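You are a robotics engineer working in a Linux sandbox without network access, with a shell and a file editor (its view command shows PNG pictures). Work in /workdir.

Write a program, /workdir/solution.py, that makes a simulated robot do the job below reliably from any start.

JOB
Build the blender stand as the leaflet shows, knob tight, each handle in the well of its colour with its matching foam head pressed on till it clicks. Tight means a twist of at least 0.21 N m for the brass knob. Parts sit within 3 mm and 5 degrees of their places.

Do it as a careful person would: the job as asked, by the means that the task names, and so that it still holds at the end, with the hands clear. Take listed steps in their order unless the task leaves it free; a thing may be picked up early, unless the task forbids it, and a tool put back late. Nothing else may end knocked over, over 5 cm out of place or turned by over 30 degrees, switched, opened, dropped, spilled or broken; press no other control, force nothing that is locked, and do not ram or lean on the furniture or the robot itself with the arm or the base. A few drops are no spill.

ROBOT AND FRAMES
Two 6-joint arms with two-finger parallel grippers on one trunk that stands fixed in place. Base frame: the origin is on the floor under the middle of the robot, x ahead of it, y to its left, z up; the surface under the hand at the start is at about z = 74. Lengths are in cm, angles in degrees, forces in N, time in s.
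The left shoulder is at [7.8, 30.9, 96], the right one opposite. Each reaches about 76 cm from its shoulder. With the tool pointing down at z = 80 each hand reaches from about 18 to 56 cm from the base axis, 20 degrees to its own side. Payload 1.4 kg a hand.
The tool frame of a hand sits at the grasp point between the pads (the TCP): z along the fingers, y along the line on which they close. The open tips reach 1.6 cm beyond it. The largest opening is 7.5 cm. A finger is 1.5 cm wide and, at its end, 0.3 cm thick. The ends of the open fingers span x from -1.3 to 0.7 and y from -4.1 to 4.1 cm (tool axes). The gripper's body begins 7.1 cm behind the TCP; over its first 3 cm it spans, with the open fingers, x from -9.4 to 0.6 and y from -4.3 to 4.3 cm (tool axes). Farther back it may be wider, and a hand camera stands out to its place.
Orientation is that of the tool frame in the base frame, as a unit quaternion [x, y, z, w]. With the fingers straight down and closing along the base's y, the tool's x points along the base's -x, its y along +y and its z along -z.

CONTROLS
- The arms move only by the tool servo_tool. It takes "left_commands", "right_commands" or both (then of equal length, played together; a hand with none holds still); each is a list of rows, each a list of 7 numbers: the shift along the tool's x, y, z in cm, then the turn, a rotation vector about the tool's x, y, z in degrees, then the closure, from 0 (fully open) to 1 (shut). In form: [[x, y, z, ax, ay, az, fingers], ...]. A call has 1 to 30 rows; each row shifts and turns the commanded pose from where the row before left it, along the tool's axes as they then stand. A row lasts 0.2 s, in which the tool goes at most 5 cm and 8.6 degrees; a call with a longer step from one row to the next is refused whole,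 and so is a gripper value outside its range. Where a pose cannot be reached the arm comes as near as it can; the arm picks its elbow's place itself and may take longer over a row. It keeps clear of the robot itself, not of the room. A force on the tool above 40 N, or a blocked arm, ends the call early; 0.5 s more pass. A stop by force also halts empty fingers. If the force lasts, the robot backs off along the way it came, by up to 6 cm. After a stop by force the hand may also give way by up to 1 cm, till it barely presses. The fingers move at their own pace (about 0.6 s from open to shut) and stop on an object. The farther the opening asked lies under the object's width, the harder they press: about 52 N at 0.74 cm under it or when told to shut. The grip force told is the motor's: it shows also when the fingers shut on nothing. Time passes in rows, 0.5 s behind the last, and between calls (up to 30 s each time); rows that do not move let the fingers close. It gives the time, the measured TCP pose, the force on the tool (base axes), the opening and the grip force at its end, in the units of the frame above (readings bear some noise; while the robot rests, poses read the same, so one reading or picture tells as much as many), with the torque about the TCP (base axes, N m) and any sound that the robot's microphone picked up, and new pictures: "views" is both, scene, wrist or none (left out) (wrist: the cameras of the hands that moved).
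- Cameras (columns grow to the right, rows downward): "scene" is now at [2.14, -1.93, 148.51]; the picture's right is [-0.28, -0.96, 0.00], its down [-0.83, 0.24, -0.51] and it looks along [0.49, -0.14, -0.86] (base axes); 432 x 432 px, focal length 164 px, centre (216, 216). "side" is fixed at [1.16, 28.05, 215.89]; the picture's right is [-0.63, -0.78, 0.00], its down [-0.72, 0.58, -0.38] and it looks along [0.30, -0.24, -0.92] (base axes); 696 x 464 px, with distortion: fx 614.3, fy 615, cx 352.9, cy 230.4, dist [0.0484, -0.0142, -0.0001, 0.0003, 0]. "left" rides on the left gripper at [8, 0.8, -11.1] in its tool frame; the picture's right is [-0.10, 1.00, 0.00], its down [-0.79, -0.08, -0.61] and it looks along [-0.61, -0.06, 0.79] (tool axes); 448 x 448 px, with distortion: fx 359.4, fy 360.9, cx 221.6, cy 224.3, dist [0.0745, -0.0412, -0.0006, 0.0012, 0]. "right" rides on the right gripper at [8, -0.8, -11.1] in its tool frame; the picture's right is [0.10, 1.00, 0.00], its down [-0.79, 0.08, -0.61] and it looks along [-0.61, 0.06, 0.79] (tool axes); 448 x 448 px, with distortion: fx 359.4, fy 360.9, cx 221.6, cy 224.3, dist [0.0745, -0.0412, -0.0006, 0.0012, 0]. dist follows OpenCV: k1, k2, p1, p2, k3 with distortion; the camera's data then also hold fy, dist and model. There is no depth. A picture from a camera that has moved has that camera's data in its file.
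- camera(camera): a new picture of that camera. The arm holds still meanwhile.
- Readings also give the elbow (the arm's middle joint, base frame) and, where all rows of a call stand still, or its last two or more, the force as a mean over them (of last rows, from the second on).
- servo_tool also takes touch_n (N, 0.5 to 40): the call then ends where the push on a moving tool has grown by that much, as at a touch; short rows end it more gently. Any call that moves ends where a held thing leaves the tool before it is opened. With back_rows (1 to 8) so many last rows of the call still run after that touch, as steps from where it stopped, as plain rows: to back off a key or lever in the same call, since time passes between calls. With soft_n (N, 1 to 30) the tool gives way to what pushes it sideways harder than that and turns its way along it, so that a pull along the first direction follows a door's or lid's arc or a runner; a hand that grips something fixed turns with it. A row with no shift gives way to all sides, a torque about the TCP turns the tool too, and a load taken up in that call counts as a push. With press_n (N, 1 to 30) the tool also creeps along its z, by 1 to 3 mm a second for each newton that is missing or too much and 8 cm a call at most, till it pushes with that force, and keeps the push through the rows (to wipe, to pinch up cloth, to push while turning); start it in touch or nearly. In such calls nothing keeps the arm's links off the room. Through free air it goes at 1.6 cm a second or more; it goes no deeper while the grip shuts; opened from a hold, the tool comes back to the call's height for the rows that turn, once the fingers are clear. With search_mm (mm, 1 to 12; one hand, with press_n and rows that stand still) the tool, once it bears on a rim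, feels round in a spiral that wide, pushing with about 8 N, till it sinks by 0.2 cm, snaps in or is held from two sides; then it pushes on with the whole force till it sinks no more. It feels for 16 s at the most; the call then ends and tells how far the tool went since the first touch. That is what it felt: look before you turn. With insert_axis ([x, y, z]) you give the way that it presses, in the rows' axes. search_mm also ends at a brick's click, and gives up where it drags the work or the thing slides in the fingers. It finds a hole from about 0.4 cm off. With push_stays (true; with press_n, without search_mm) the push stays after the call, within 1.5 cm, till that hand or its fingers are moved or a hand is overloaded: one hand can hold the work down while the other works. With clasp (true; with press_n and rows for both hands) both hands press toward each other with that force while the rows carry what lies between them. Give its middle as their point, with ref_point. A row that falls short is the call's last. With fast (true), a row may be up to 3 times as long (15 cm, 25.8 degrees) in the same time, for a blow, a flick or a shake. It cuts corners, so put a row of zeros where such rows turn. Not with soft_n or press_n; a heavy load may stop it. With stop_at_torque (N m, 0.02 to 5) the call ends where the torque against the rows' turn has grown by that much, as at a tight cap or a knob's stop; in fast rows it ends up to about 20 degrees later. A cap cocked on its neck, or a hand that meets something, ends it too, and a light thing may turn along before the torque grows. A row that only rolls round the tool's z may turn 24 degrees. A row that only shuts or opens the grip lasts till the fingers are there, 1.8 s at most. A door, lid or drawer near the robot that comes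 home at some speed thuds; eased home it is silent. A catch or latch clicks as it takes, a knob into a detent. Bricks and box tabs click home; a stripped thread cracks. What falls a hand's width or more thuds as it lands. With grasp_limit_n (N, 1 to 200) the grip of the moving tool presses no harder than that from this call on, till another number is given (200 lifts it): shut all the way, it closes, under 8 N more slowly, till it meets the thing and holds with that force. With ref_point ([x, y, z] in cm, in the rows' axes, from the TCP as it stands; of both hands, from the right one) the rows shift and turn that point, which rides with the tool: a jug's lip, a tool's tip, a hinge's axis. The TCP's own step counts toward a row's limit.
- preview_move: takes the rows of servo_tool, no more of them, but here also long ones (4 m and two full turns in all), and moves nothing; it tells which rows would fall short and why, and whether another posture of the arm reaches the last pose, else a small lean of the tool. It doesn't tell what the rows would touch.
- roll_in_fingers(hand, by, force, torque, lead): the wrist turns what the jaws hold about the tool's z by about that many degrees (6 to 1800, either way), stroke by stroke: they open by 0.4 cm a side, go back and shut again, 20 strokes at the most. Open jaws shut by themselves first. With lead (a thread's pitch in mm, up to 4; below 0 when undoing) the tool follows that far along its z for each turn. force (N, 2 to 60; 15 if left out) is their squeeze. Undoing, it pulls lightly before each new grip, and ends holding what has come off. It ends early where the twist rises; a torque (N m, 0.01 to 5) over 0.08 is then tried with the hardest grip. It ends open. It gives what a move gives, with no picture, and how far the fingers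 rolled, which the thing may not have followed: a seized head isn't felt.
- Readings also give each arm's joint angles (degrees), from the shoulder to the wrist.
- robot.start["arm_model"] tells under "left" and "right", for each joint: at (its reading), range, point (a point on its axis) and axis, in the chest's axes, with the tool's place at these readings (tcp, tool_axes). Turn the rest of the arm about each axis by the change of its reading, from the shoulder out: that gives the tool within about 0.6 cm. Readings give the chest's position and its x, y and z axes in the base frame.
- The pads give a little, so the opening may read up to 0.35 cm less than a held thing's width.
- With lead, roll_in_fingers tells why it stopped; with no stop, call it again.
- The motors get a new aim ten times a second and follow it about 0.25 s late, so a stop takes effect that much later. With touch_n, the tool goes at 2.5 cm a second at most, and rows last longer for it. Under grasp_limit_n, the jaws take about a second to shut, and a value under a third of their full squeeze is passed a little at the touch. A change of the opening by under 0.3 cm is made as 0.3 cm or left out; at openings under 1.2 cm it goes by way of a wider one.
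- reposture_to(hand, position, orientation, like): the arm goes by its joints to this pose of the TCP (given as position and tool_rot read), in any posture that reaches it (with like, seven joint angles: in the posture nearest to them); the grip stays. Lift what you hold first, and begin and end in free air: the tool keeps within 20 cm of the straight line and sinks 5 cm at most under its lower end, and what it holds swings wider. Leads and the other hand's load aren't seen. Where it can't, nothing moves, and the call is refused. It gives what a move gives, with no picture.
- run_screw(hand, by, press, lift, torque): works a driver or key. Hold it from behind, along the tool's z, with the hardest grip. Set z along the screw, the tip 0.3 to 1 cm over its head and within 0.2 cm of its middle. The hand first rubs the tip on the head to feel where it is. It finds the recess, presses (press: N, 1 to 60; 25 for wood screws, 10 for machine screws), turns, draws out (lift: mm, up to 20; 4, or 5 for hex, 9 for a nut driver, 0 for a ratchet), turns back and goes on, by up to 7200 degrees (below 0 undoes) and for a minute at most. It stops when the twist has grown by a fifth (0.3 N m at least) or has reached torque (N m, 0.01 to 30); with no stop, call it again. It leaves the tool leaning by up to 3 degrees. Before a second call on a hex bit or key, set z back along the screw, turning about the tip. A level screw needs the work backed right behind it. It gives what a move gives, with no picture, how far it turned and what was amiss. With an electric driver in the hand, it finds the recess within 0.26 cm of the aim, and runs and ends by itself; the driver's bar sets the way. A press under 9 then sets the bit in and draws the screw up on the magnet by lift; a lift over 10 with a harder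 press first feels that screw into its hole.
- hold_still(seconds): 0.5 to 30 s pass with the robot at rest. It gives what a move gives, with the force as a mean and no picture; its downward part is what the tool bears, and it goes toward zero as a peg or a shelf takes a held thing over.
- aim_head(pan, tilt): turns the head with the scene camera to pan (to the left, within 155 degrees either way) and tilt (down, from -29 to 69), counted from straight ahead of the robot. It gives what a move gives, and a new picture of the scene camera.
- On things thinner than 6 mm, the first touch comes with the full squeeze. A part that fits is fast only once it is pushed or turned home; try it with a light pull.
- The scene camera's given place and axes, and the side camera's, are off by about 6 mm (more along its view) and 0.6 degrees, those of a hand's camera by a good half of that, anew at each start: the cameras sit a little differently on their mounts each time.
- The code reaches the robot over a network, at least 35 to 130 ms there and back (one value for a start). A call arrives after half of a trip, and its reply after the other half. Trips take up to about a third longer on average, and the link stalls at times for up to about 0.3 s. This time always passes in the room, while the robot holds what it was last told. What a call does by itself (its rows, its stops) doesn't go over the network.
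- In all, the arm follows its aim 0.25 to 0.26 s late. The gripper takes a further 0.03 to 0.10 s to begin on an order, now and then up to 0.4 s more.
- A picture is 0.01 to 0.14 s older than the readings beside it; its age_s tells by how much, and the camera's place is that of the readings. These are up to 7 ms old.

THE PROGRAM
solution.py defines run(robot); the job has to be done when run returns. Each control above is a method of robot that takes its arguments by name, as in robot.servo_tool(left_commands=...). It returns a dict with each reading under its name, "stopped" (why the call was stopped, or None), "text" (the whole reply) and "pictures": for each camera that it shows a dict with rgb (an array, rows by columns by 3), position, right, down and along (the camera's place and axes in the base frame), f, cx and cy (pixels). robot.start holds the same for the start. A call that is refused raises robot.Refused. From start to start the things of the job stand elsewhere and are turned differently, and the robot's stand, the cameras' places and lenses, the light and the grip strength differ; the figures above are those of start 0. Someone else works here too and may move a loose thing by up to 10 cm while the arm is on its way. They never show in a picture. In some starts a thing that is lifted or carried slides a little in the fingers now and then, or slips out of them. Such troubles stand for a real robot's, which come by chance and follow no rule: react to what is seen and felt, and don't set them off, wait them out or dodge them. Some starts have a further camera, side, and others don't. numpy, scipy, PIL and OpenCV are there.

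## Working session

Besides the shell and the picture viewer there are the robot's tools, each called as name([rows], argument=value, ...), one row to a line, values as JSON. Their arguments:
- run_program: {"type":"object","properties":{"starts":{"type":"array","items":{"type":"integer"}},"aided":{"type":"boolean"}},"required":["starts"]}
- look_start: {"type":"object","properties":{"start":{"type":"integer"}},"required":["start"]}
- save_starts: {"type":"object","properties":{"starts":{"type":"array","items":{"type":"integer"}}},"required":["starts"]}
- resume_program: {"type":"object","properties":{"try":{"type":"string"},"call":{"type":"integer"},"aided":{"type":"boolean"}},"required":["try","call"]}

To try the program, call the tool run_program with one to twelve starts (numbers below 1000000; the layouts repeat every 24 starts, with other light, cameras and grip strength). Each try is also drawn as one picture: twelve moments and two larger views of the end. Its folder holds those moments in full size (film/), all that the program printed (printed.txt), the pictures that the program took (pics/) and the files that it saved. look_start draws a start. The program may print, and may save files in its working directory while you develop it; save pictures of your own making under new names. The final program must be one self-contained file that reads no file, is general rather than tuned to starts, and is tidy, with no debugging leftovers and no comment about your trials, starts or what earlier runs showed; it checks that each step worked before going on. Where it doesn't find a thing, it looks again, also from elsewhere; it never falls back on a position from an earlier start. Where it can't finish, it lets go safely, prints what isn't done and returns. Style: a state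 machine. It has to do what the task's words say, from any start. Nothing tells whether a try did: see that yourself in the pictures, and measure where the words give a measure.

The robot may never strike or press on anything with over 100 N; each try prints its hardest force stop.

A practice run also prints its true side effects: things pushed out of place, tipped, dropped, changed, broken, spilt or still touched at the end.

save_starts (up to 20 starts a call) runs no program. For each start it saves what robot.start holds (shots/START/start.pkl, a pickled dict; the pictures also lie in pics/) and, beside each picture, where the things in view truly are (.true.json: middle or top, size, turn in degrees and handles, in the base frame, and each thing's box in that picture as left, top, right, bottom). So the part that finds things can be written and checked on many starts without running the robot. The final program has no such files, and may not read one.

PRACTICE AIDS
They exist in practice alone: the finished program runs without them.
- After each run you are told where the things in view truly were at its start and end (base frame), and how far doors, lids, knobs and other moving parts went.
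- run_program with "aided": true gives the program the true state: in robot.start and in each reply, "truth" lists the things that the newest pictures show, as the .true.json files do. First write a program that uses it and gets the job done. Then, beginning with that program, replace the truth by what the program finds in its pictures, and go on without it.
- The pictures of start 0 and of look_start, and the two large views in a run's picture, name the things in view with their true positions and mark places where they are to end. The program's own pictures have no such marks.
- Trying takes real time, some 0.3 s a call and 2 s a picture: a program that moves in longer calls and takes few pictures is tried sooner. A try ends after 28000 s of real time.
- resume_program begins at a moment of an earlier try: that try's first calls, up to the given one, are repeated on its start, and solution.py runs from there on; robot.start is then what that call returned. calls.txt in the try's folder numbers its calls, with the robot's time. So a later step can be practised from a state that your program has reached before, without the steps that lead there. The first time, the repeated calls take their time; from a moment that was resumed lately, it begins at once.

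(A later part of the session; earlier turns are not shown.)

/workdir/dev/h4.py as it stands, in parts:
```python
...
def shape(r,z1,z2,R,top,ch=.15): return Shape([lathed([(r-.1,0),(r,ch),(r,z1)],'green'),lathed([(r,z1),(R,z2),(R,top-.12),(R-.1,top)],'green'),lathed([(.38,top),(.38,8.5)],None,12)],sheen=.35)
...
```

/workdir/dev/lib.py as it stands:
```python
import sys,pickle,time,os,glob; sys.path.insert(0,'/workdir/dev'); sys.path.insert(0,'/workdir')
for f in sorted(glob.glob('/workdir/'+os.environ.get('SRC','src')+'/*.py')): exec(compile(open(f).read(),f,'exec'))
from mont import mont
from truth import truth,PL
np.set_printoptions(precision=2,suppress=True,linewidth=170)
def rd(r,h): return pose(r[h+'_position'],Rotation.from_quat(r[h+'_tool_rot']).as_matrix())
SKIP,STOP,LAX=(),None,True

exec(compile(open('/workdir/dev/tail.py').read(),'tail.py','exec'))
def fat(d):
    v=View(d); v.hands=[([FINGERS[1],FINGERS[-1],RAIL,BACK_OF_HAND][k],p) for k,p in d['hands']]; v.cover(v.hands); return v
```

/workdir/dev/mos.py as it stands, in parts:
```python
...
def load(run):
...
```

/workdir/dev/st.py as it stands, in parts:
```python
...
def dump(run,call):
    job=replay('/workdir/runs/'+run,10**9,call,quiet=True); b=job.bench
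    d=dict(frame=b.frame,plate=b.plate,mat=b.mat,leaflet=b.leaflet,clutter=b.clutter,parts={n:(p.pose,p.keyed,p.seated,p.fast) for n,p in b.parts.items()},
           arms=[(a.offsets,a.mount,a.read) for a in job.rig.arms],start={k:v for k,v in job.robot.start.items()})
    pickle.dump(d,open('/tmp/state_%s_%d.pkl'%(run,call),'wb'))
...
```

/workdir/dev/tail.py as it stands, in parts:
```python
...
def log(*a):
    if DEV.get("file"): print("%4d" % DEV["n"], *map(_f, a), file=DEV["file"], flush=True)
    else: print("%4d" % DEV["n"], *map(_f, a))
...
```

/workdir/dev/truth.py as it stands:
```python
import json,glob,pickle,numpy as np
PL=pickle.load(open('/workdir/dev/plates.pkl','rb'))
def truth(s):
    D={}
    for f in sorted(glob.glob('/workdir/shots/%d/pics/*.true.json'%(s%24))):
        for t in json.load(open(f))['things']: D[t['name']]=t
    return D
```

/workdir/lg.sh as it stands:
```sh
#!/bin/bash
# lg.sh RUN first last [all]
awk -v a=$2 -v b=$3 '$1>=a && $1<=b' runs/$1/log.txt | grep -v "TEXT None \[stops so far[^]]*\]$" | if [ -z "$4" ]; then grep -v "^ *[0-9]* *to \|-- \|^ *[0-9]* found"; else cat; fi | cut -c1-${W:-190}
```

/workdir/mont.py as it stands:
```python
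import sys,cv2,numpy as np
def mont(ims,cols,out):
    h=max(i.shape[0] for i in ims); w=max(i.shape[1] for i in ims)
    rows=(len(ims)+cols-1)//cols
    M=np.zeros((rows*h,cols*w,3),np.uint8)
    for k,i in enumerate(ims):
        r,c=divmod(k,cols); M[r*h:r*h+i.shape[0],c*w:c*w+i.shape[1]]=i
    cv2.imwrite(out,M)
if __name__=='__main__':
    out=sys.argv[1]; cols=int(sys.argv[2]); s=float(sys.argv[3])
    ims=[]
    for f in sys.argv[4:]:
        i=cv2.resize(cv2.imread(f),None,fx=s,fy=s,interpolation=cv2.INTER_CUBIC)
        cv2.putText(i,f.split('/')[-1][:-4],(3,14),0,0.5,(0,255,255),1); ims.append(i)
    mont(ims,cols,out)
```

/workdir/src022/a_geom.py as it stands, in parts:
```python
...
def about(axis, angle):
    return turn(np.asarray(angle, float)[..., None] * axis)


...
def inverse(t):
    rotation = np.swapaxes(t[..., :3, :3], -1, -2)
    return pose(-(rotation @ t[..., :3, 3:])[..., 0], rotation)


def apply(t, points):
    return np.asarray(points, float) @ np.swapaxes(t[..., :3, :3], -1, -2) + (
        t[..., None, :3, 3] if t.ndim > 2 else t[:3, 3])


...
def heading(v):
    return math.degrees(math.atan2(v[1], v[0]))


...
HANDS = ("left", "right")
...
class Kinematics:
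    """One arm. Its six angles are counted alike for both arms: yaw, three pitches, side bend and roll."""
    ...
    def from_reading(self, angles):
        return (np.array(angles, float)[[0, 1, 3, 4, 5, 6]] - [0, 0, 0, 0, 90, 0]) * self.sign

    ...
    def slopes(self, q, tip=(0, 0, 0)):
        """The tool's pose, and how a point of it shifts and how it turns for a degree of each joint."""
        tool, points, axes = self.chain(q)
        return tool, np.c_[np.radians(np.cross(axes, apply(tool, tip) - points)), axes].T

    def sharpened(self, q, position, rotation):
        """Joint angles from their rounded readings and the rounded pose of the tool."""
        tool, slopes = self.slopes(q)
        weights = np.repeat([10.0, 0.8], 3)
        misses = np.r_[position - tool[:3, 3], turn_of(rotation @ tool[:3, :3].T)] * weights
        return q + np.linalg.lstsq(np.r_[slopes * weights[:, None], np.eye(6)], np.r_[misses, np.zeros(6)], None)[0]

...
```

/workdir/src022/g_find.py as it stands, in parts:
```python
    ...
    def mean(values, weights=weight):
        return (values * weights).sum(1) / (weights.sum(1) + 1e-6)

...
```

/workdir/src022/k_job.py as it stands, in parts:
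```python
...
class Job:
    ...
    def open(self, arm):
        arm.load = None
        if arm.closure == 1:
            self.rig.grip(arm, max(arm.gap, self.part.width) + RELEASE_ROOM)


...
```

```bash
cd /workdir/dev && cat > t45.py <<'EOF'
from lib import *
S=[s for f in sorted(glob.glob('/workdir/an/022*.s.pkl')) for s in pickle.load(open(f,'rb'))]
L0=pickle.load(open('/workdir/runs/022_start78/log.pkl','rb'))[0][2]
kin={h:Kinematics(h,L0['arm_model'][h]) for h in HANDS}
for s in S:
    k=kin[s['hand']]; tool,J=k.slopes(s['q']); Jm=np.r_[np.degrees(J[:3])/100,J[3:]]
    s['tau']=Jm.T@np.r_[s['F1'],s['T']]
    tip=apply(inverse(s['tool']),s['found'][:3,3]); s['J']=k.slopes(s['q'],tip)[1][:3]
    s['R']=about(Z,-heading(s['found'][:3,3]-k.root)); s['load']=inverse(s['tool'])@s['found']
    s['camerr']=apply(s['cam2']@inverse(s['cam']),s['found'][:3,3])-s['found'][:3,3]
P=[(a,b) for a,b in zip(S,S[1:]) if a['run']==b['run'] and a['part']==b['part'] and a['hand']==b['hand'] and b['n']-a['n']<25 and min(a['share'],b['share'])>0.7
   and max(a['slack']+b['slack'])<1 and np.abs(a['plate']-b['plate']).max()<1e-6 and max(a['F'][2],b['F'][2])<8 and max(a['sd'][:3].max(),b['sd'][:3].max())<0.06]
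print(len(S),len(P))
D=np.array([b['R']@b['tool'][:3,:3]@(b['load'][:3,3]-a['load'][:3,3]) for a,b in P]); 
DT=np.array([b['tau']-a['tau'] for a,b in P]); JJ=np.array([b['R']@b['J'] for a,b in P])
print('tau sd',np.array([s['tau'] for s in S]).std(0),'mean',np.array([s['tau'] for s in S]).mean(0))
print('D mean',D.mean(0),'sd',D.std(0),'mad',1.48*np.median(abs(D-np.median(D,0)),0))
A=(JJ*DT[:,None,:]).reshape(-1,6); y=D.ravel()
r=least_squares(lambda c:A@c-y,np.zeros(6),loss='soft_l1',f_scale=0.04); res=(y-A@r.x).reshape(-1,3)
print('c deg/Nm',r.x.round(3),'+-',np.sqrt(np.diag(np.linalg.inv(A.T@A))*0.06**2).round(3),'res sd',res.std(0),'mad',1.48*np.median(abs(res-np.median(res,0)),0))
for ax in range(3):
    print(ax,'corr',[round(np.corrcoef(D[:,ax],DT[:,j])[0,1],2) for j in range(6)])
pickle.dump((S,P,D,DT,JJ),open('/tmp/p.pkl','wb'))
for (a,b),d,dt in zip(P,D,DT):
    if abs(d[1])>0.11 or abs(d[0])>0.15: print(b['run'][-2:],b['n'],b['part'],b['hand'],'d',d,'tau',a['tau'],b['tau'])
EOF
python3 t45.py
```

```text
397 171
tau sd [0.42 1.31 1.63 1.27 0.16 0.1 ] mean [ 0.01 -0.39 -0.36 -0.15 -0.    0.  ]
D mean [-0.   -0.   -0.01] sd [0.06 0.11 0.08] mad [0.03 0.11 0.07]
c deg/Nm [ 0.01  0.08 -0.09  0.07  0.17 -0.2 ] +- [0.01 0.01 0.01 0.01 0.11 0.33] res sd [0.06 0.11 0.05] mad [0.04 0.1  0.05]
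0 corr [np.float64(-0.0), np.float64(-0.25), np.float64(0.02), np.float64(0.15), np.float64(-0.06), np.float64(0.1)]
1 corr [np.float64(0.12), np.float64(-0.04), np.float64(-0.04), np.float64(-0.02), np.float64(-0.1), np.float64(0.18)]
2 corr [np.float64(-0.01), np.float64(-0.02), np.float64(0.42), np.float64(0.6), np.float64(0.01), np.float64(-0.05)]
78 80 spacer left d [-0.04  0.22 -0.12] tau [-0.37 -1.78 -1.01 -0.19  0.12 -0.09] [ 0.25 -0.54 -1.08 -0.71 -0.06  0.11]
78 198 sleeve left d [0.02 0.16 0.15] tau [ 0.06  0.69 -0.15 -0.48 -0.13  0.07] [-0.36 -0.02  0.92  0.93  0.19 -0.09]
78 243 knob right d [ 0.01 -0.17 -0.04] tau [ 0.25  1.29  2.36  1.96 -0.1  -0.02] [-0.27 -0.36 -0.94 -0.82  0.08 -0.08]
78 251 knob right d [-0.01 -0.11 -0.1 ] tau [-0.27 -0.36 -0.94 -0.82  0.08 -0.08] [ 0.16  0.67 -0.69 -1.18 -0.08 -0.05]
78 803 pink handle left d [-0.01  0.19  0.02] tau [-0.37 -0.75 -2.39 -2.29  0.08 -0.09] [ 0.05 -1.04 -2.48 -2.09 -0.02  0.02]
78 897 red handle left d [-0.04  0.15 -0.03] tau [-0.41 -1.47 -3.1  -2.49  0.15  0.01] [-0.61 -0.57 -2.65 -2.39  0.23 -0.04]
78 1038 green head right d [ 0.05 -0.11  0.12] tau [ 0.52 -1.17 -2.51 -2.25 -0.15 -0.03] [ 0.69  1.78  3.24  2.9  -0.17  0.13]
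78 1157 purple head left d [-0.01 -0.14  0.07] tau [ 0.03 -1.13 -2.21 -1.62  0.02 -0.06] [-0.68 -1.28 -2.16 -1.48  0.13  0.02]
78 1167 purple head left d [ 0.03  0.14 -0.13] tau [-0.68 -1.28 -2.16 -1.48  0.13  0.02] [0.16 1.28 0.97 0.34 0.02 0.01]
78 1178 purple head left d [ 0.01 -0.18  0.09] tau [0.16 1.28 0.97 0.34 0.02 0.01] [-0.53  1.83  2.13  1.2   0.11 -0.04]
78 1191 purple head left d [-0.19  0.18 -0.03] tau [-0.53  1.83  2.13  1.2   0.11 -0.04] [ 0.12  2.01  1.62  0.66 -0.03 -0.02]
78 1204 purple head left d [ 0.13 -0.26  0.04] tau [ 0.12  2.01  1.62  0.66 -0.03 -0.02] [ 0.08  2.1   2.39  1.32 -0.03 -0.03]
78 1217 purple head left d [-0.09  0.3  -0.09] tau [ 0.08  2.1   2.39  1.32 -0.03 -0.03] [ 0.21  1.94  1.03  0.09 -0.05  0.05]
78 1230 purple head left d [ 0.04 -0.25  0.04] tau [ 0.21  1.94  1.03  0.09 -0.05  0.05] [ 0.24  1.64  0.91  0.11 -0.15  0.05]
78 1384 red head right d [-0.09  0.13 -0.15] tau [-0.43  1.19  2.58  1.98  0.17 -0.21] [-0.22  1.38  0.99  0.27  0.07 -0.03]
79 644 green handle left d [0.   0.16 0.03] tau [-0.03 -1.14 -2.43 -2.16  0.06 -0.05] [-0.22 -1.12 -1.07 -0.52  0.01 -0.08]
79 744 yellow handle right d [ 0.04 -0.18  0.03] tau [ 0.45 -0.12  0.61  0.69 -0.18  0.13] [-0.22 -1.28 -0.66  0.05  0.05 -0.08]
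79 978 blue head right d [-0.11 -0.13 -0.11] tau [ 0.52 -1.16 -1.98 -1.81 -0.17  0.18] [-0.12 -0.02 -1.35 -1.64  0.02  0.13]
80 614 blue handle left d [ 0.02 -0.14 -0.04] tau [ 0.21 -1.82 -1.12 -0.36  0.01 -0.08] [-1.16  1.05  2.7   2.01  0.75 -0.46]
80 665 green handle right d [-0.03 -0.3  -0.01] tau [ 0.42 -1.55 -0.87 -0.21 -0.14  0.1 ] [-0.45 -0.48  0.4   0.58  0.04 -0.04]
80 912 red handle left d [ 0.01 -0.13 -0.02] tau [-0.29 -1.77 -3.41 -3.13  0.1  -0.03] [ 0.17 -0.66 -2.73 -2.66 -0.1  -0.02]
80 1049 blue head left d [ 0.04 -0.16  0.12] tau [ 0.38  1.93  1.74  1.14 -0.04  0.01] [ 0.36  1.11  2.41  2.44 -0.03 -0.12]
80 1153 purple head right d [0.01 0.18 0.12] tau [ 0.21 -0.89 -1.78 -1.23 -0.22  0.14] [ 0.04 -1.69 -1.03 -0.34  0.08  0.03]
80 1234 pink head right d [-0.03  0.21 -0.01] tau [ 0.04 -1.47 -0.98 -0.3   0.03 -0.03] [ 0.45  0.92  2.75  2.17 -0.12  0.02]
80 1330 red head left d [ 0.03 -0.12  0.02] tau [ 0.27 -1.17 -0.62 -0.03 -0.15 -0.04] [ 0.04 -0.22  0.9   1.02 -0.13  0.09]
85 242 knob right d [0.04 0.16 0.  ] tau [ 0.2  -0.41  0.13  0.36 -0.08  0.01] [-0.04 -0.77 -0.44  0.02  0.02  0.01]
85 439 teal handle right d [ 0.01  0.24 -0.04] tau [-0.36 -1.09 -1.77 -1.25  0.14 -0.01] [ 0.05 -1.08 -2.79 -2.25 -0.    0.03]
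85 460 teal handle right d [-0.02 -0.15 -0.  ] tau [ 0.05 -1.08 -2.79 -2.25 -0.    0.03] [ 0.31  1.56  0.77 -0.07 -0.05 -0.08]
85 498 green handle right d [ 0.    0.11 -0.04] tau [ 0.35 -0.47  0.54  0.79 -0.11  0.15] [ 0.1  -0.88 -0.74 -0.16 -0.09  0.1 ]
85 518 green handle right d [-0.14 -0.14 -0.13] tau [ 0.1  -0.88 -0.74 -0.16 -0.09  0.1 ] [ 0.62  1.54  0.78 -0.07 -0.12 -0.04]
85 612 green handle right d [-0.06 -0.12  0.05] tau [-0.07 -1.17 -0.69 -0.01 -0.03  0.11] [ 0.5  -0.82 -0.35  0.14 -0.28  0.08]
85 631 green handle right d [-0.11 -0.13 -0.13] tau [ 0.5  -0.82 -0.35  0.14 -0.28  0.08] [-0.07  1.89  1.7   0.6   0.04  0.07]
85 672 blue handle right d [ 0.01  0.15 -0.02] tau [-0.3  -1.16 -0.68 -0.01  0.08 -0.09] [ 0.41 -1.36 -0.72  0.06 -0.15  0.05]
85 1139 yellow head right d [ 0.04 -0.13  0.01] tau [-0.2  -1.17 -1.   -0.22  0.08 -0.09] [-0.17  0.68  2.26  1.65  0.03 -0.07]
90 834 green handle left d [ 0.02 -0.13 -0.02] tau [-0.07  0.15 -0.19 -0.29  0.03  0.03] [ 0.31  0.29  0.04 -0.06 -0.06  0.06]
90 885 purple handle left d [-0.02  0.12  0.  ] tau [ 0.1  -0.33  0.65  0.81 -0.08  0.06] [ 0.04 -1.08 -0.64 -0.02 -0.02 -0.06]
90 990 pink handle left d [-0.35 -0.12 -0.05] tau [ 0.23 -1.41 -1.41 -0.48 -0.08 -0.03] [ 0.27  1.64  1.61  0.58 -0.04 -0.07]
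90 1039 orange handle left d [-0.1   0.16 -0.13] tau [-0.15 -0.46  0.3   0.63 -0.01  0.09] [-0.15 -0.78 -1.92 -1.45  0.08 -0.02]
90 1086 red handle left d [ 0.06 -0.12 -0.02] tau [ 0.38 -0.24  0.49  0.63 -0.11  0.14] [-0.06 -0.9  -0.44  0.09  0.01 -0.02]
90 1262 teal head right d [ 0.05 -0.14  0.08] tau [-0.21 -0.93 -1.49 -1.17  0.02  0.02] [-0.13  0.42 -0.14 -0.38 -0.01 -0.03]
92 81 spacer left d [-0.03  0.14 -0.  ] tau [-0.38 -0.73 -0.12  0.28  0.09 -0.1 ] [ 0.02 -0.61  0.12  0.42  0.04  0.08]
92 185 sleeve left d [0.01 0.14 0.02] tau [ 0.63 -0.83 -1.87 -1.48 -0.17  0.03] [-0.12 -1.24 -2.14 -1.5   0.04 -0.08]
92 230 knob left d [ 0.02 -0.12  0.17] tau [ 0.5  -0.52 -2.19 -2.11 -0.11  0.09] [-0.11 -0.2   0.4   0.63  0.07 -0.09]
92 489 teal handle right d [-0.02  0.14  0.05] tau [-0.33 -1.25 -1.07 -0.44 -0.04 -0.04] [-0.04 -1.67 -0.81 -0.14 -0.3   0.15]
92 592 green handle right d [ 0.07  0.14 -0.01] tau [ 0.17 -0.49  0.83  0.66 -0.08  0.08] [-0.32 -1.27 -0.88 -0.32  0.11  0.06]
92 601 green handle right d [-0.25 -0.23 -0.12] tau [-0.32 -1.27 -0.88 -0.32  0.11  0.06] [-0.    1.82  0.88  0.26  0.03 -0.05]
92 1271 red head right d [-0.05 -0.22 -0.1 ] tau [ 0.09 -0.75 -0.42  0.04 -0.08  0.01] [-0.51 -1.2  -0.84 -0.17  0.12  0.02]
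92 1281 red head right d [-0.01  0.23  0.05] tau [-0.51 -1.2  -0.84 -0.17  0.12  0.02] [ 0.43  1.42  1.69  0.92 -0.13  0.14]
93 230 knob right d [ 0.03 -0.16  0.02] tau [ 0.18 -0.48  0.03  0.31 -0.08 -0.05] [-0.06 -0.51 -0.38 -0.05  0.06 -0.07]
93 635 green handle right d [-0.04 -0.16 -0.12] tau [-0.08  1.62  2.83  2.23 -0.   -0.11] [-0.03 -1.01 -2.33 -1.94  0.01  0.12]
93 930 teal head right d [0.04 0.12 0.  ] tau [-0.17  1.02  2.61  2.04 -0.   -0.04] [ 0.   -1.34 -0.71  0.01  0.07  0.05]
93 1005 blue head left d [ 0.01 -0.13 -0.01] tau [ 0.11  0.62  1.73  1.93 -0.02  0.03] [ 0.48  1.65  3.03  3.05 -0.15 -0.03]
93 1161 purple head right d [ 0.02 -0.25 -0.09] tau [ 0.03 -0.08  0.48  0.57  0.05 -0.02] [-0.14  1.17  0.6  -0.06 -0.03  0.02]
93 1200 yellow head right d [-0.01  0.11  0.04] tau [ 0.38 -0.79 -0.31  0.21 -0.06  0.1 ] [-0.06 -0.92 -0.74 -0.15 -0.01  0.07]
93 1344 orange head right d [-0.07  0.16 -0.09] tau [ 0.15 -1.07 -0.66  0.01 -0.   -0.03] [-0.33  1.07  1.17  0.4   0.14 -0.04]
93 1381 red head right d [0.04 0.12 0.04] tau [-0.24 -0.55 -1.15 -0.67  0.13 -0.1 ] [-0.09 -0.29  0.11  0.32 -0.03  0.05]
95 241 knob left d [ 0.03  0.17 -0.07] tau [ 0.05 -1.31 -0.97 -0.28 -0.07 -0.06] [0.03 0.52 0.4  0.19 0.05 0.06]
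95 539 green handle right d [ 0.05 -0.12  0.01] tau [ 0.12 -1.32 -1.14 -0.38 -0.09  0.08] [-0.05 -0.97 -0.86 -0.31 -0.04 -0.04]
95 683 pink handle left d [0.01 0.17 0.03] tau [ 0.16 -0.95 -1.12 -0.57 -0.   -0.02] [-0.28  1.15  2.86  2.2   0.12 -0.02]
95 856 orange handle left d [ 0.    0.32 -0.03] tau [ 2.37  0.27  1.56  0.79 -0.47 -0.33] [-0.   -1.2  -0.8  -0.15 -0.2   0.08]
95 1095 purple head right d [-0.03  0.17  0.02] tau [ 0.04 -0.76 -0.35  0.11 -0.06 -0.06] [-0.09 -1.12 -0.6   0.05  0.1  -0.01]
95 1133 yellow head right d [0.01 0.15 0.03] tau [ 0.01 -0.33  0.46  0.64 -0.07 -0.02] [ 0.14 -0.58 -0.11  0.26 -0.03  0.08]
```

```bash
cd /workdir/dev && cat > t46.py <<'EOF'
from lib import *
S,P,D,DT,JJ=pickle.load(open('/tmp/p.pkl','rb'))
Q={}
for run in sorted({s['run'] for s in S}):
    L=pickle.load(open('/workdir/runs/%s/log.pkl'%run,'rb'))
    for h in HANDS:
        k=Kinematics(h,L[0][2]['arm_model'][h]); qs=[]
        for _,_,r in L:
            qs.append(k.sharpened(k.from_reading(r[h+'_joint angles']),np.array(r[h+'_position']),Rotation.from_quat(r[h+'_tool_rot']).as_matrix()))
        Q[run,h]=np.array(qs)
pickle.dump(Q,open('/tmp/q.pkl','wb'))
EOF
python3 t46.py; cat > t47.py <<'EOF'
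from lib import *
S,P,D,DT,JJ=pickle.load(open('/tmp/p.pkl','rb')); Q=pickle.load(open('/tmp/q.pkl','rb'))
def state(q,w):
    s=np.zeros(6); out=[s]
    for a,b in zip(q,q[1:]):
        s=np.clip(s+(b-a)/w,-1,1); out.append(s)
    return np.array(out)
for w in (0.01,0.02,0.04,0.08,0.15,0.3):
    ST={k:state(q,w) for k,q in Q.items()}
    DS=np.array([ST[b['run'],b['hand']][b['n']]-ST[a['run'],a['hand']][a['n']] for a,b in P])
    A=(JJ*DS[:,None,:]).reshape(-1,6); y=D.ravel()
    r=least_squares(lambda c:A@c-y,np.zeros(6),loss='soft_l1',f_scale=0.04); res=(y-A@r.x).reshape(-1,3)
    print(w,'b',r.x.round(3),'res sd',res.std(0).round(3),'corr lat',[round(float(np.corrcoef(D[:,1],DS[:,j])[0,1]),2) for j in range(6)])
q=Q['022_start78','left']
for n in range(1150,1232):
    s=[s for s in S if s['run']=='022_start78' and s['n']==n]
    print(n,q[n].round(3).tolist(),(s[0]['R']@s[0]['camerr']).round(2) if s else '')
EOF
python3 t47.py
```

```text
0.01 b [-0.04 -0.05 -0.01 -0.01  0.03 -0.11] res sd [0.05 0.1  0.06] corr lat [-0.44, -0.03, -0.1, 0.09, -0.21, -0.19]
0.02 b [-0.05 -0.06 -0.01 -0.01  0.03 -0.12] res sd [0.05 0.1  0.06] corr lat [-0.49, -0.01, -0.11, 0.07, -0.24, -0.25]
0.04 b [-0.07 -0.06 -0.01 -0.01  0.03 -0.12] res sd [0.05 0.09 0.06] corr lat [-0.58, 0.0, -0.09, 0.03, -0.33, -0.31]
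0.08 b [-0.1  -0.06 -0.01 -0.   -0.04 -0.12] res sd [0.05 0.07 0.05] corr lat [-0.76, 0.01, -0.06, 0.01, -0.35, -0.24]
0.15 b [-0.12 -0.06 -0.01  0.   -0.06 -0.14] res sd [0.05 0.07 0.06] corr lat [-0.75, -0.04, -0.04, -0.01, -0.34, -0.16]
0.3 b [-0.1  -0.05 -0.01  0.01 -0.04 -0.11] res sd [0.05 0.09 0.07] corr lat [-0.58, -0.1, -0.03, -0.03, -0.35, -0.11]
1150 [-27.433, 44.458, 66.33, 33.84, 1.407, 3.292] 
1151 [-27.661, 44.93, 65.889, 33.879, 1.275, 3.328] 
1152 [-27.581, 45.454, 65.658, 33.87, 1.301, 3.295] 
1153 [-27.647, 45.4, 67.076, 32.694, 1.29, 3.368] 
1154 [-27.63, 45.381, 67.095, 32.504, 1.275, 3.391] [-0.07 -0.08  0.  ]
1155 [-26.964, 44.999, 68.509, 31.404, 3.188, 2.415] 
1156 [-27.037, 45.121, 69.19, 30.284, 3.3, 2.378] 
1157 [-27.041, 45.135, 69.173, 30.267, 3.3, 2.377] [-0.08 -0.2   0.05]
1158 [-27.541, 46.51, 66.351, 32.849, 1.601, 2.801] 
1159 [-27.444, 46.499, 66.701, 32.902, 1.593, 2.936] 
1160 [-27.504, 46.632, 66.71, 32.898, 1.581, 3.085] 
1161 [-27.51, 47.173, 66.108, 32.637, 1.606, 3.085] 
1162 [-27.494, 47.143, 66.289, 32.343, 1.597, 3.093] 
1163 [-27.39, 46.62, 67.602, 31.108, 1.613, 3.094] 
1164 [-27.454, 46.702, 67.27, 31.359, 1.549, 3.089] 
1165 [-27.474, 46.314, 66.888, 32.5, 1.587, 3.104] 
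1166 [-27.506, 46.262, 65.985, 33.531, 1.597, 3.089] 
1167 [-27.502, 46.255, 65.96, 33.598, 1.597, 3.091] [-0.07 -0.09 -0.05]
1168 [-27.196, 44.346, 70.529, 29.523, 2.981, 2.583] 
1169 [-27.183, 44.336, 71.242, 28.763, 2.98, 2.587] 
1170 [-27.149, 44.493, 71.667, 27.584, 3.092, 2.315] 
1171 [-27.112, 44.52, 71.677, 27.574, 3.11, 2.325] 
1172 [-27.095, 44.656, 71.704, 27.132, 3.156, 2.301] 
1173 [-27.113, 44.674, 71.725, 27.132, 3.156, 2.295] 
1174 [-27.014, 44.653, 72.044, 26.735, 3.411, 2.288] 
1175 [-26.926, 44.643, 71.866, 26.845, 3.601, 2.361] 
1176 [-27.003, 44.385, 70.568, 29.446, 3.583, 2.416] 
1177 [-26.974, 44.409, 69.059, 30.956, 3.589, 2.425] 
1178 [-26.969, 44.415, 69.034, 31.014, 3.59, 2.427] [-0.07 -0.23  0.02]
1179 [-27.413, 46.191, 65.804, 34.208, 1.536, 2.393] 
1180 [-27.377, 46.551, 65.719, 34.224, 1.437, 2.314] 
1181 [-27.385, 46.807, 65.727, 33.955, 1.405, 2.308] 
1182 [-27.423, 46.77, 66.489, 32.923, 1.393, 2.414] 
1183 [-27.496, 46.833, 66.591, 32.671, 1.404, 2.349] 
1184 [-27.498, 46.78, 67.007, 31.791, 1.406, 2.402] 
1185 [-27.535, 46.505, 67.798, 30.982, 1.316, 2.302] 
1186 [-27.486, 46.814, 67.383, 31.39, 1.375, 2.416] 
1187 [-27.57, 46.783, 67.563, 31.273, 1.289, 2.33] 
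1188 [-27.572, 46.775, 67.088, 31.477, 1.265, 2.364] 
1189 [-27.578, 46.025, 67.288, 32.891, 1.232, 2.366] 
1190 [-27.508, 45.937, 66.29, 33.985, 1.312, 2.387] 
1191 [-27.518, 45.938, 66.263, 34.076, 1.282, 2.393] [-0.11 -0.1  -0.04]
1192 [-27.305, 44.423, 70.185, 30.112, 2.568, 1.875] 
1193 [-27.252, 44.521, 70.724, 29.215, 2.606, 1.881] 
1194 [-27.312, 44.681, 70.804, 28.4, 2.593, 1.926] 
1195 [-27.267, 44.671, 71.311, 28.008, 2.615, 1.711] 
1196 [-27.27, 44.815, 71.184, 27.598, 2.692, 1.606] 
1197 [-27.17, 44.803, 71.589, 26.811, 2.716, 1.6] 
1198 [-27.205, 44.899, 71.564, 26.885, 2.687, 1.598] 
1199 [-27.148, 45.202, 71.095, 27.386, 2.726, 1.661] 
1200 [-27.135, 44.981, 71.805, 26.7, 2.774, 1.669] 
1201 [-27.193, 45.088, 71.003, 27.306, 2.797, 1.632] 
1202 [-27.09, 44.898, 69.813, 30.197, 2.838, 1.689] 
1203 [-27.094, 44.867, 68.483, 31.615, 2.806, 1.685] 
1204 [-27.089, 44.866, 68.47, 31.609, 2.806, 1.687] [-0.1  -0.29  0.03]
1205 [-27.099, 44.865, 68.997, 31.276, 2.181, 2.992] 
1206 [-27.131, 44.689, 70.012, 29.904, 2.014, 3.014] 
1207 [-27.11, 44.589, 70.909, 28.822, 1.997, 3.025] 
1208 [-27.147, 44.724, 71.009, 28.498, 1.887, 3.039] 
1209 [-27.223, 44.743, 71.148, 28.157, 1.784, 2.977] 
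1210 [-27.224, 44.789, 71.232, 27.91, 1.822, 3.02] 
1211 [-27.17, 44.819, 71.318, 27.641, 1.883, 3.101] 
1212 [-27.203, 45.059, 71.077, 27.816, 1.86, 3.085] 
1213 [-27.317, 45.014, 71.522, 27.318, 1.817, 3.091] 
1214 [-27.366, 45.017, 71.105, 27.606, 1.726, 3.081] 
1215 [-27.504, 44.558, 70.858, 28.974, 1.615, 3.007] 
1216 [-27.536, 44.194, 70.344, 29.944, 1.618, 3.007] 
1217 [-27.54, 44.188, 70.324, 29.938, 1.618, 3.005] [-0.12 -0.05 -0.07]
1218 [-27.324, 43.525, 72.404, 27.485, 2.909, 1.779] 
1219 [-27.192, 43.188, 73.875, 25.695, 3.31, 1.793] 
1220 [-27.258, 43.634, 73.235, 25.526, 3.242, 1.777] 
1221 [-27.288, 43.668, 73.736, 25.09, 3.204, 1.781] 
1222 [-27.195, 43.658, 74.197, 23.789, 3.315, 1.813] 
1223 [-27.186, 43.568, 74.579, 23.263, 3.293, 1.788] 
1224 [-27.157, 43.686, 74.447, 23.48, 3.374, 1.782] 
1225 [-27.235, 43.848, 74.228, 23.853, 3.288, 1.754] 
1226 [-27.214, 43.659, 75.009, 22.891, 3.3, 1.765] 
1227 [-27.191, 43.709, 74.268, 23.482, 3.395, 1.666] 
1228 [-26.97, 43.318, 73.303, 26.395, 3.515, 1.736] 
1229 [-27.043, 42.998, 72.717, 27.202, 3.511, 1.721] 
1230 [-27.034, 42.982, 72.722, 27.213, 3.511, 1.725] [-0.11 -0.25 -0.03]
1231 [-27.493, 43.237, 72.559, 27.24, 1.492, 2.71] 
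```

```bash
cd /workdir/dev && ls ../an; cat > t48.py <<'EOF'
from lib import *
S,P,D,DT,JJ=pickle.load(open('/tmp/p.pkl','rb')); Q=pickle.load(open('/tmp/q.pkl','rb'))
def seqs(a,b): return Q[a['run'],a['hand']][a['n']-8:b['n']+1]
SEQ=[seqs(a,b) for a,b in P]; M=max(map(len,SEQ))
SEQ=np.array([np.r_[s,[s[-1]]*(M-len(s))] if len(s)<M else s for s in SEQ]); DQ=np.diff(SEQ,axis=1)
def lag(b):
    s=np.zeros((len(P),6)); 
    for i in range(DQ.shape[1]):
        s=np.clip(s+DQ[:,i],-b,b)
        if i==7: s0=s
    return s-s0
def model(x,useb,usec):
    b=abs(x[:6])*useb; return np.einsum('nij,nj->ni',JJ,-lag(b)-x[6:]*usec*DT)
def go(useb,usec,sel=slice(None),name=''):
    useb,usec=np.array(useb),np.array(usec)
    r=least_squares(lambda x:np.r_[(model(x,useb,usec)-D)[sel].ravel(),1e-3*x],np.r_[np.full(6,0.1),np.zeros(6)],loss='soft_l1',f_scale=0.04,diff_step=0.05,x_scale=0.05); res=(D-model(r.x,useb,usec))[sel]
    print(name,'b',(abs(r.x[:6])*useb).round(3).tolist(),'c',(r.x[6:]*usec).round(3).tolist(),'sd',res.std(0).round(3).tolist(),'mad',(1.48*np.median(abs(res),0)).round(3).tolist(),len(res)); return r.x
print(D.std(0))
go([1,0,0,0,0,0],[0]*6); go([1,1,0,0,0,0],[0]*6); go([1]*6,[0]*6); go([1]*6,[1]*6); go([1,0,0,0,1,1],[1]*6); go([1,0,0,0,0,0],[0,1,1,1,0,0]); go([1,1,0,0,0,0],[0,0,0,1,0,0])
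for run in sorted({a['run'] for a,b in P}):
    for h in HANDS:
        sel=np.array([a['run']==run and a['hand']==h for a,b in P])
        if sel.sum()>4: go([1,0,0,0,0,0],[0]*6,sel,run[-2:]+h)
EOF
python3 t48.py
```

```text
022_start77.pkl
022_start78.pkl
022_start78.s.pkl
022_start79.pkl
022_start79.s.pkl
022_start80.pkl
022_start80.s.pkl
022_start85.pkl
022_start85.s.pkl
022_start87.pkl
022_start90.pkl
022_start90.s.pkl
022_start92.pkl
022_start92.s.pkl
022_start93.pkl
022_start93.s.pkl
022_start95.pkl
022_start95.s.pkl
[0.06 0.11 0.08]
 b [0.105, 0.0, 0.0, 0.0, 0.0, 0.0] c [0.0, 0.0, 0.0, 0.0, 0.0, 0.0] sd [0.055, 0.07, 0.078] mad [0.036, 0.065, 0.073] 171
 b [0.105, 0.067, 0.0, 0.0, 0.0, 0.0] c [0.0, 0.0, 0.0, 0.0, 0.0, 0.0] sd [0.051, 0.07, 0.053] mad [0.034, 0.066, 0.042] 171
 b [0.113, 0.067, 0.01, 0.005, 0.05, 0.078] c [0.0, 0.0, 0.0, 0.0, 0.0, 0.0] sd [0.05, 0.068, 0.053] mad [0.032, 0.061, 0.041] 171
 b [0.112, 0.051, 0.022, 0.005, 0.037, 0.068] c [0.028, -0.024, 0.035, -0.026, -0.221, 0.296] sd [0.052, 0.067, 0.049] mad [0.032, 0.06, 0.036] 171
 b [0.11, 0.0, 0.0, 0.0, 0.016, 0.068] c [0.047, -0.078, 0.084, -0.071, -0.4, 0.601] sd [0.063, 0.066, 0.054] mad [0.041, 0.062, 0.045] 171
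 b [0.106, 0.0, 0.0, 0.0, 0.0, 0.0] c [-0.0, -0.078, 0.087, -0.072, 0.0, 0.0] sd [0.065, 0.07, 0.053] mad [0.045, 0.064, 0.044] 171
 b [0.106, 0.065, 0.0, 0.0, 0.0, 0.0] c [0.0, 0.0, 0.0, 0.004, 0.0, 0.0] sd [0.051, 0.07, 0.053] mad [0.035, 0.064, 0.04] 171
78left b [0.143, 0.0, 0.0, 0.0, 0.0, 0.0] c [0.0, 0.0, 0.0, 0.0, 0.0, 0.0] sd [0.067, 0.085, 0.085] mad [0.034, 0.043, 0.1] 17
78right b [0.117, 0.0, 0.0, 0.0, 0.0, 0.0] c [0.0, 0.0, 0.0, 0.0, 0.0, 0.0] sd [0.044, 0.084, 0.087] mad [0.057, 0.077, 0.13] 18
79left b [0.056, 0.0, 0.0, 0.0, 0.0, 0.0] c [0.0, 0.0, 0.0, 0.0, 0.0, 0.0] sd [0.044, 0.062, 0.069] mad [0.039, 0.055, 0.072] 12
79right b [0.075, 0.0, 0.0, 0.0, 0.0, 0.0] c [0.0, 0.0, 0.0, 0.0, 0.0, 0.0] sd [0.043, 0.052, 0.07] mad [0.024, 0.052, 0.077] 8
80left b [0.111, 0.0, 0.0, 0.0, 0.0, 0.0] c [0.0, 0.0, 0.0, 0.0, 0.0, 0.0] sd [0.014, 0.069, 0.076] mad [0.037, 0.077, 0.041] 9
80right b [0.109, 0.0, 0.0, 0.0, 0.0, 0.0] c [0.0, 0.0, 0.0, 0.0, 0.0, 0.0] sd [0.04, 0.046, 0.069] mad [0.051, 0.033, 0.041] 7
85left b [0.065, 0.0, 0.0, 0.0, 0.0, 0.0] c [0.0, 0.0, 0.0, 0.0, 0.0, 0.0] sd [0.034, 0.013, 0.075] mad [0.051, 0.025, 0.054] 6
85right b [0.097, 0.0, 0.0, 0.0, 0.0, 0.0] c [0.0, 0.0, 0.0, 0.0, 0.0, 0.0] sd [0.06, 0.083, 0.059] mad [0.057, 0.119, 0.057] 19
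90left b [0.099, 0.0, 0.0, 0.0, 0.0, 0.0] c [0.0, 0.0, 0.0, 0.0, 0.0, 0.0] sd [0.114, 0.044, 0.057] mad [0.029, 0.03, 0.041] 10
90right b [0.119, 0.0, 0.0, 0.0, 0.0, 0.0] c [0.0, 0.0, 0.0, 0.0, 0.0, 0.0] sd [0.024, 0.035, 0.079] mad [0.027, 0.056, 0.096] 9
92left b [0.092, 0.0, 0.0, 0.0, 0.0, 0.0] c [0.0, 0.0, 0.0, 0.0, 0.0, 0.0] sd [0.025, 0.045, 0.089] mad [0.032, 0.041, 0.104] 6
92right b [0.181, 0.0, 0.0, 0.0, 0.0, 0.0] c [0.0, 0.0, 0.0, 0.0, 0.0, 0.0] sd [0.087, 0.05, 0.066] mad [0.036, 0.049, 0.072] 8
93left b [0.118, 0.0, 0.0, 0.0, 0.0, 0.0] c [0.0, 0.0, 0.0, 0.0, 0.0, 0.0] sd [0.032, 0.025, 0.038] mad [0.023, 0.016, 0.03] 8
93right b [0.123, 0.0, 0.0, 0.0, 0.0, 0.0] c [0.0, 0.0, 0.0, 0.0, 0.0, 0.0] sd [0.033, 0.058, 0.057] mad [0.037, 0.047, 0.064] 14
95left b [0.109, 0.0, 0.0, 0.0, 0.0, 0.0] c [0.0, 0.0, 0.0, 0.0, 0.0, 0.0] sd [0.02, 0.056, 0.122] mad [0.013, 0.03, 0.126] 9
95right b [0.109, 0.0, 0.0, 0.0, 0.0, 0.0] c [0.0, 0.0, 0.0, 0.0, 0.0, 0.0] sd [0.049, 0.041, 0.074] mad [0.061, 0.04, 0.023] 11
```

```bash
cd /workdir && W=170 ./lg.sh 022_start81 238 335 all | cut -c1-150 | head -120
```

```text
 240 inspect knob [36.40 0.06 74.81] slope 0.00 yaw -0.00 share 0.91 162 like 0.95 [0.00 0.00 0.00] [1.85 1.84 1.86]
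 240 -- plan knob
 240 -- approach knob
 240 pick left cost 0.01 angles [-44.51 33.22 116.77 0.02 0.24 0.43] tilt 30.00
 244 hover [-0.05 -0.11 0.17] share 0.88 92
 244 -- descend knob
 248 -- grasp knob
 250 grasp: miss [0.12 -0.03 0.00 0.04 -0.02 0.18] gap 2.88 of 2.96 force [1.21 -0.93 3.81] moved [-0.00 -0.10 -0.00 0.01 -0.07 0.14] sag [0.20 -0.04 
 251 -- heft knob
 252 held [-0.08 0.00 -0.01 -0.13 0.00 -0.23] share 0.96 86 gap 2.88
 252 -- carry knob
 252 put True [51.94 2.99 86.40] slope 0.00 angles [-30.56 42.42 70.33 37.30 -0.40 -0.49] tilt 29.96
 253 -- align knob
 253 observer 48.97 [-28.54 -7.65 5.21]
 255    to 2.75 [-0.04 -0.07 0.00 0.10 -0.14 -0.09] F [-0.51 0.86 1.79] T [0.04 0.10 -0.05] rise 2.75
 256    to 2.55 [-0.05 -0.01 -0.04 0.17 -0.09 -0.03] F [0.45 -0.16 1.67] T [0.07 0.09 -0.08] rise 2.51
 257   sight: change [-0.05 0.03 -0.01 -0.19 -0.66 -0.24] share 0.88 93 at [-0.10 0.03 2.49 -0.00 -0.75 -0.27] [0.10 0.10]
 258    to 2.21 [0.07 -0.03 0.05 -0.04 -0.16 -0.06] F [-9.35 5.65 -2.79] T [0.00 -0.11 -0.06] rise 2.26
 259    to 1.93 [-0.04 0.01 -0.11 0.35 0.16 -0.13] F [-4.52 2.64 -0.38] T [0.09 0.05 0.00] rise 1.82
 260    to 1.65 [-0.03 0.06 -0.07 0.24 0.24 -0.08] F [-0.42 -0.15 1.60] T [0.07 0.05 0.05] rise 1.58
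 261   sight: change [-0.10 -0.15 -0.04 0.09 -0.14 -0.25] share 0.84 92 at [-0.12 -0.13 1.55 0.20 0.10 -0.37] [0.10 0.10]
 261 -- screw_on knob
 262    to 1.45 [-0.07 -0.06 0.01 0.16 0.19 -0.10] F [2.92 -2.34 0.72] T [0.09 0.03 -0.03] rise 1.46
 263    to 1.25 [-0.02 -0.04 0.01 0.08 0.13 -0.03] F [3.04 -2.54 0.85] T [0.13 0.03 -0.02] rise 1.26
 264    to 1.04 [0.00 -0.09 0.10 -0.19 -0.02 -0.07] F [3.62 -2.58 3.29] T [0.08 0.06 -0.02] rise 1.17
 265    to 0.83 [0.08 -0.17 0.19 -0.51 -0.26 -0.09] F [4.72 -3.84 6.57] T [0.09 0.06 -0.01] rise 1.12
 265   PECK 1
 266    to 1.53 [-0.02 -0.13 0.16 -0.34 0.01 -0.19] F [-3.72 2.32 -2.89] T [-0.03 -0.09 0.01] rise 1.69
 267    to 1.95 [-0.04 -0.05 -0.09 -0.22 0.11 -0.08] F [-1.38 0.18 -4.22] T [0.00 -0.06 -0.04] rise 1.86
 268   sight: change [-0.10 0.10 -0.08 5.35 3.52 0.32] share 0.87 95 at [-0.15 0.05 1.79 5.13 3.63 0.23] [0.10 0.10]
 269    to 1.62 [-0.16 0.15 -0.07 -0.07 0.35 0.06] F [7.85 -5.13 -0.71] T [0.07 0.06 0.05] rise 1.55
 270    to 1.45 [-0.01 0.03 -0.01 -0.35 0.10 0.08] F [0.15 -0.68 0.40] T [0.04 0.06 -0.02] rise 1.44
 271    to 1.19 [-0.01 -0.02 0.02 -0.18 0.20 0.05] F [-0.62 0.01 1.88] T [0.08 0.09 -0.01] rise 1.21
 272    to 0.94 [-0.01 0.01 0.10 -0.22 0.16 0.07] F [-0.43 0.09 2.37] T [0.06 0.09 0.00] rise 1.05
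 273    to 0.70 [-0.05 0.03 0.19 -0.18 0.20 0.05] F [-1.15 0.15 5.17] T [0.10 0.08 0.00] rise 0.95
 273   PECK 2
 274    to 1.45 [0.12 -0.19 0.01 -0.36 -0.01 0.02] F [-5.61 3.23 -2.92] T [-0.10 -0.05 -0.01] rise 1.46
 275    to 1.95 [0.09 -0.07 -0.07 -0.06 0.30 0.07] F [-1.08 0.38 -4.08] T [-0.05 -0.05 0.03] rise 1.88
 276   sight: change [-0.05 0.04 0.02 0.46 0.78 -0.43] share 0.88 96 at [0.05 -0.03 1.92 0.38 1.06 -0.36] [0.10 0.10]
 277    to 1.68 [0.11 0.05 -0.07 0.35 0.21 0.04] F [6.81 -4.02 -0.86] T [0.04 0.10 -0.05] rise 1.61
 278    to 1.45 [0.08 0.04 -0.05 0.22 0.19 0.11] F [6.40 -3.82 -0.19] T [0.08 0.08 -0.07] rise 1.40
 279    to 1.16 [0.12 -0.02 -0.07 0.04 -0.05 0.09] F [3.22 -1.38 1.09] T [0.04 0.09 -0.07] rise 1.09
 280    to 0.92 [0.16 -0.18 0.06 -0.17 -0.41 0.13] F [2.78 -0.88 3.98] T [0.00 0.06 -0.11] rise 1.02
 281    to 0.68 [0.26 -0.19 0.24 -0.37 -0.58 0.20] F [2.93 -1.40 6.48] T [0.02 0.12 -0.06] rise 1.02
 281   PECK 3
 282    to 1.49 [0.05 -0.00 0.19 -0.43 -0.64 0.19] F [7.49 -3.80 -1.49] T [-0.07 -0.03 -0.04] rise 1.67
 283    to 1.95 [-0.02 0.20 0.02 0.06 -0.08 0.20] F [-1.00 0.01 -4.70] T [-0.05 -0.06 0.00] rise 1.97
 284   sight: change [0.08 0.11 0.02 0.93 0.71 0.17] share 0.93 98 at [0.07 0.30 2.01 0.96 0.60 0.37] [0.10 0.10]
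 285    to 1.73 [-0.12 0.21 -0.11 0.37 0.26 0.17] F [8.21 -4.57 -0.52] T [0.08 0.07 0.01] rise 1.62
 286    to 1.45 [-0.14 0.16 -0.08 0.21 0.12 0.12] F [5.48 -3.47 0.28] T [0.11 0.07 0.05] rise 1.37
 287    to 1.14 [-0.07 -0.01 -0.05 0.00 -0.17 0.02] F [-0.30 0.35 1.21] T [0.01 0.00 -0.01] rise 1.09
 288    to 0.90 [-0.05 0.02 0.09 0.05 -0.06 0.10] F [-2.15 1.39 1.48] T [0.09 0.04 0.02] rise 1.00
 289    to 0.67 [0.04 -0.08 0.27 -0.22 -0.33 0.08] F [0.98 -0.60 5.44] T [0.09 0.11 -0.01] rise 1.01
 289   PECK 4
 290    to 1.48 [0.04 0.07 -0.04 0.11 0.07 0.09] F [-1.65 0.57 -4.30] T [0.00 -0.08 0.09] rise 1.44
 291    to 1.95 [0.05 0.02 0.01 -0.08 -0.11 0.11] F [5.23 -3.30 -2.21] T [-0.01 -0.08 0.04] rise 1.96
 292   sight: change [0.01 0.01 0.03 0.11 -0.03 0.04] share 0.92 97 at [0.06 0.04 1.99 0.03 -0.14 0.16] [0.10 0.10]
 293    to 1.72 [-0.02 0.10 0.04 -0.09 0.25 -0.03] F [2.85 -2.09 0.67] T [0.06 0.07 0.04] rise 1.76
 294    to 1.45 [-0.04 0.04 -0.06 0.03 0.42 0.01] F [-3.97 1.94 0.30] T [0.10 0.07 -0.01] rise 1.39
 295    to 1.15 [0.01 0.01 0.00 -0.10 0.23 0.01] F [-0.47 0.02 2.04] T [0.04 0.08 0.03] rise 1.16
 296    to 0.92 [-0.04 0.02 0.05 -0.05 0.25 -0.04] F [-0.24 -0.14 3.32] T [0.06 0.11 0.00] rise 1.00
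 297    to 0.68 [0.03 -0.00 0.22 -0.20 0.11 0.02] F [1.51 -1.40 6.89] T [0.09 0.10 0.01] rise 1.01
 297   PECK 5
 298    to 1.48 [-0.06 -0.15 -0.12 -0.11 -0.11 -0.07] F [0.90 0.25 -4.90] T [-0.05 -0.08 -0.09] rise 1.36
 299    to 1.95 [-0.02 -0.11 -0.05 -0.09 -0.11 -0.03] F [0.54 0.03 -4.76] T [-0.05 -0.05 -0.07] rise 1.90
 300   sight: change [-0.04 0.16 -0.03 2.44 2.00 0.31] share 0.90 98 at [-0.06 0.03 1.89 2.33 1.87 0.28] [0.10 0.10]
 301    to 1.67 [-0.06 0.05 -0.04 0.12 0.30 0.12] F [6.75 -4.67 -1.16] T [0.11 0.06 0.02] rise 1.63
 302    to 1.45 [-0.08 -0.03 -0.06 -0.07 0.09 0.10] F [4.40 -2.70 0.21] T [0.06 0.10 0.03] rise 1.39
 303    to 1.15 [-0.13 -0.07 -0.06 -0.00 0.19 0.01] F [-5.08 2.60 -0.28] T [0.04 0.04 0.05] rise 1.09
 304    to 0.92 [-0.12 -0.06 0.05 0.09 0.27 0.04] F [-4.89 3.09 0.56] T [0.09 0.08 0.06] rise 0.97
 305    to 0.68 [0.01 -0.16 0.25 -0.23 -0.02 0.02] F [-0.61 0.15 3.72] T [0.09 0.06 0.05] rise 0.96
 306    to 0.44 [0.16 -0.34 0.44 -0.62 -0.47 -0.01] F [-1.08 0.87 5.71] T [0.06 0.13 0.03] rise 0.96
 306   PECK 6
 307    to 1.45 [0.04 -0.04 -0.14 -0.27 -0.01 0.07] F [-0.25 -0.50 -4.66] T [-0.05 -0.06 0.08] rise 1.32
 308    to 1.95 [0.02 -0.04 -0.07 -0.33 -0.07 0.06] F [-0.36 -0.63 -4.90] T [-0.05 -0.12 0.06] rise 1.88
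 309   sight: change [-0.14 -0.09 -0.00 0.29 0.15 0.31] share 0.93 95 at [-0.10 -0.14 1.89 -0.08 0.07 0.37] [0.10 0.10]
 310    to 1.67 [-0.05 0.09 0.08 0.25 -0.10 -0.26] F [3.61 -2.70 -0.03] T [0.09 0.11 0.07] rise 1.75
 311    to 1.45 [-0.04 0.09 -0.05 0.24 0.05 -0.31] F [-4.05 1.61 0.07] T [0.04 0.04 0.09] rise 1.40
 312    to 1.16 [-0.06 0.10 -0.06 0.41 0.26 -0.31] F [-5.80 2.16 0.14] T [0.07 0.04 0.05] rise 1.10
 313    to 0.92 [0.03 0.06 0.03 0.12 -0.02 -0.26] F [0.40 -0.78 1.95] T [0.12 0.08 -0.02] rise 0.96
 314    to 0.68 [0.13 -0.10 0.24 -0.24 -0.34 -0.26] F [-0.51 0.28 4.17] T [0.10 0.09 0.04] rise 0.97
 315    to 0.44 [0.25 -0.28 0.46 -0.61 -0.72 -0.30] F [-1.01 0.29 6.07] T [0.10 0.08 0.01] rise 0.99
 315   PECK 7
 316    to 1.47 [0.34 -0.07 -0.09 -0.23 -0.36 -0.14] F [-0.39 -0.61 -4.92] T [-0.02 -0.07 0.05] rise 1.39
 317    to 1.95 [0.24 -0.12 0.04 -0.32 -0.47 -0.27] F [-0.04 -0.34 -4.65] T [-0.03 -0.08 0.04] rise 1.99
 318   sight: change [0.07 0.04 0.02 0.00 0.05 0.15] share 0.93 97 at [0.30 -0.08 2.02 -0.29 -0.39 -0.12] [0.10 0.10]
 319    to 1.74 [0.35 -0.16 0.25 -0.29 -0.40 -0.13] F [-6.17 3.34 -1.57] T [-0.01 -0.09 0.08] rise 1.98
 320    to 1.45 [0.13 0.01 0.04 0.17 0.09 -0.18] F [-0.18 0.09 1.99] T [0.06 0.10 -0.01] rise 1.49
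 321    to 1.27 [0.13 0.00 -0.04 0.29 0.25 -0.18] F [-1.27 1.45 1.55] T [0.06 0.10 0.04] rise 1.23
 322    to 1.06 [0.15 0.07 0.02 0.30 0.25 -0.13] F [-0.04 -0.22 2.00] T [0.09 0.08 0.05] rise 1.08
 323    to 0.84 [0.29 -0.04 0.12 0.11 0.03 -0.08] F [-2.86 1.26 2.33] T [0.08 0.09 0.06] rise 0.97
 324    to 0.63 [0.31 -0.24 0.31 -0.18 -0.23 -0.19] F [-1.21 0.15 4.23] T [0.09 0.13 0.03] rise 0.99
 325    to 0.41 [0.46 -0.33 0.47 -0.56 -0.60 -0.21] F [-0.38 0.18 6.37] T [0.04 0.12 0.04] rise 0.98
 325   PECK 8
 326    to 1.47 [0.10 0.08 0.06 -0.26 -0.31 -0.16] F [7.02 -4.52 -1.50] T [-0.02 -0.09 0.04] rise 1.53
 327    to 1.95 [-0.06 0.19 -0.11 -0.05 -0.11 -0.22] F [-0.02 -0.58 -4.01] T [-0.06 -0.05 0.10] rise 1.84
 328   sight: change [0.05 0.04 0.00 0.65 0.49 0.25] share 0.93 100 at [-0.01 0.23 1.86 0.55 0.40 0.06] [0.10 0.10]
 329    to 1.66 [-0.10 0.33 -0.13 0.20 0.19 0.03] F [7.69 -4.40 -1.22] T [0.05 0.08 0.06] rise 1.53
 330    to 1.45 [-0.11 0.23 -0.02 0.12 0.04 -0.07] F [-0.50 0.09 0.02] T [0.06 0.08 0.04] rise 1.43
 331    to 1.19 [-0.02 0.27 0.02 0.06 -0.00 0.03] F [-0.75 -0.02 1.97] T [0.05 0.09 0.08] rise 1.20
 332    to 0.94 [-0.05 0.20 -0.01 0.01 -0.02 -0.08] F [-0.42 0.18 2.64] T [0.05 0.10 0.04] rise 0.95
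 333    to 0.69 [-0.12 0.17 -0.02 -0.10 0.11 -0.20] F [-0.03 -0.08 2.12] T [0.05 0.11 0.01] rise 0.68
 334    to 0.45 [-0.08 0.23 0.03 0.21 0.02 -0.44] F [-0.91 0.18 3.49] T [0.08 0.14 0.01] rise 0.50
 335    to 0.20 [-0.06 0.23 0.21 0.15 -0.02 -0.43] F [-0.39 -0.12 9.06] T [0.10 0.07 0.03] rise 0.57
```

```bash
cd /workdir && ps aux | grep -v grep | grep "an.py" | awk '{print $10,$NF}'; sleep 200; ls an | grep -v "\.s\."
```

```text
1:06 022_start81
0:48 022_start91
022_start77.pkl
022_start78.pkl
022_start79.pkl
022_start80.pkl
022_start85.pkl
022_start87.pkl
022_start90.pkl
022_start92.pkl
022_start93.pkl
022_start95.pkl
```

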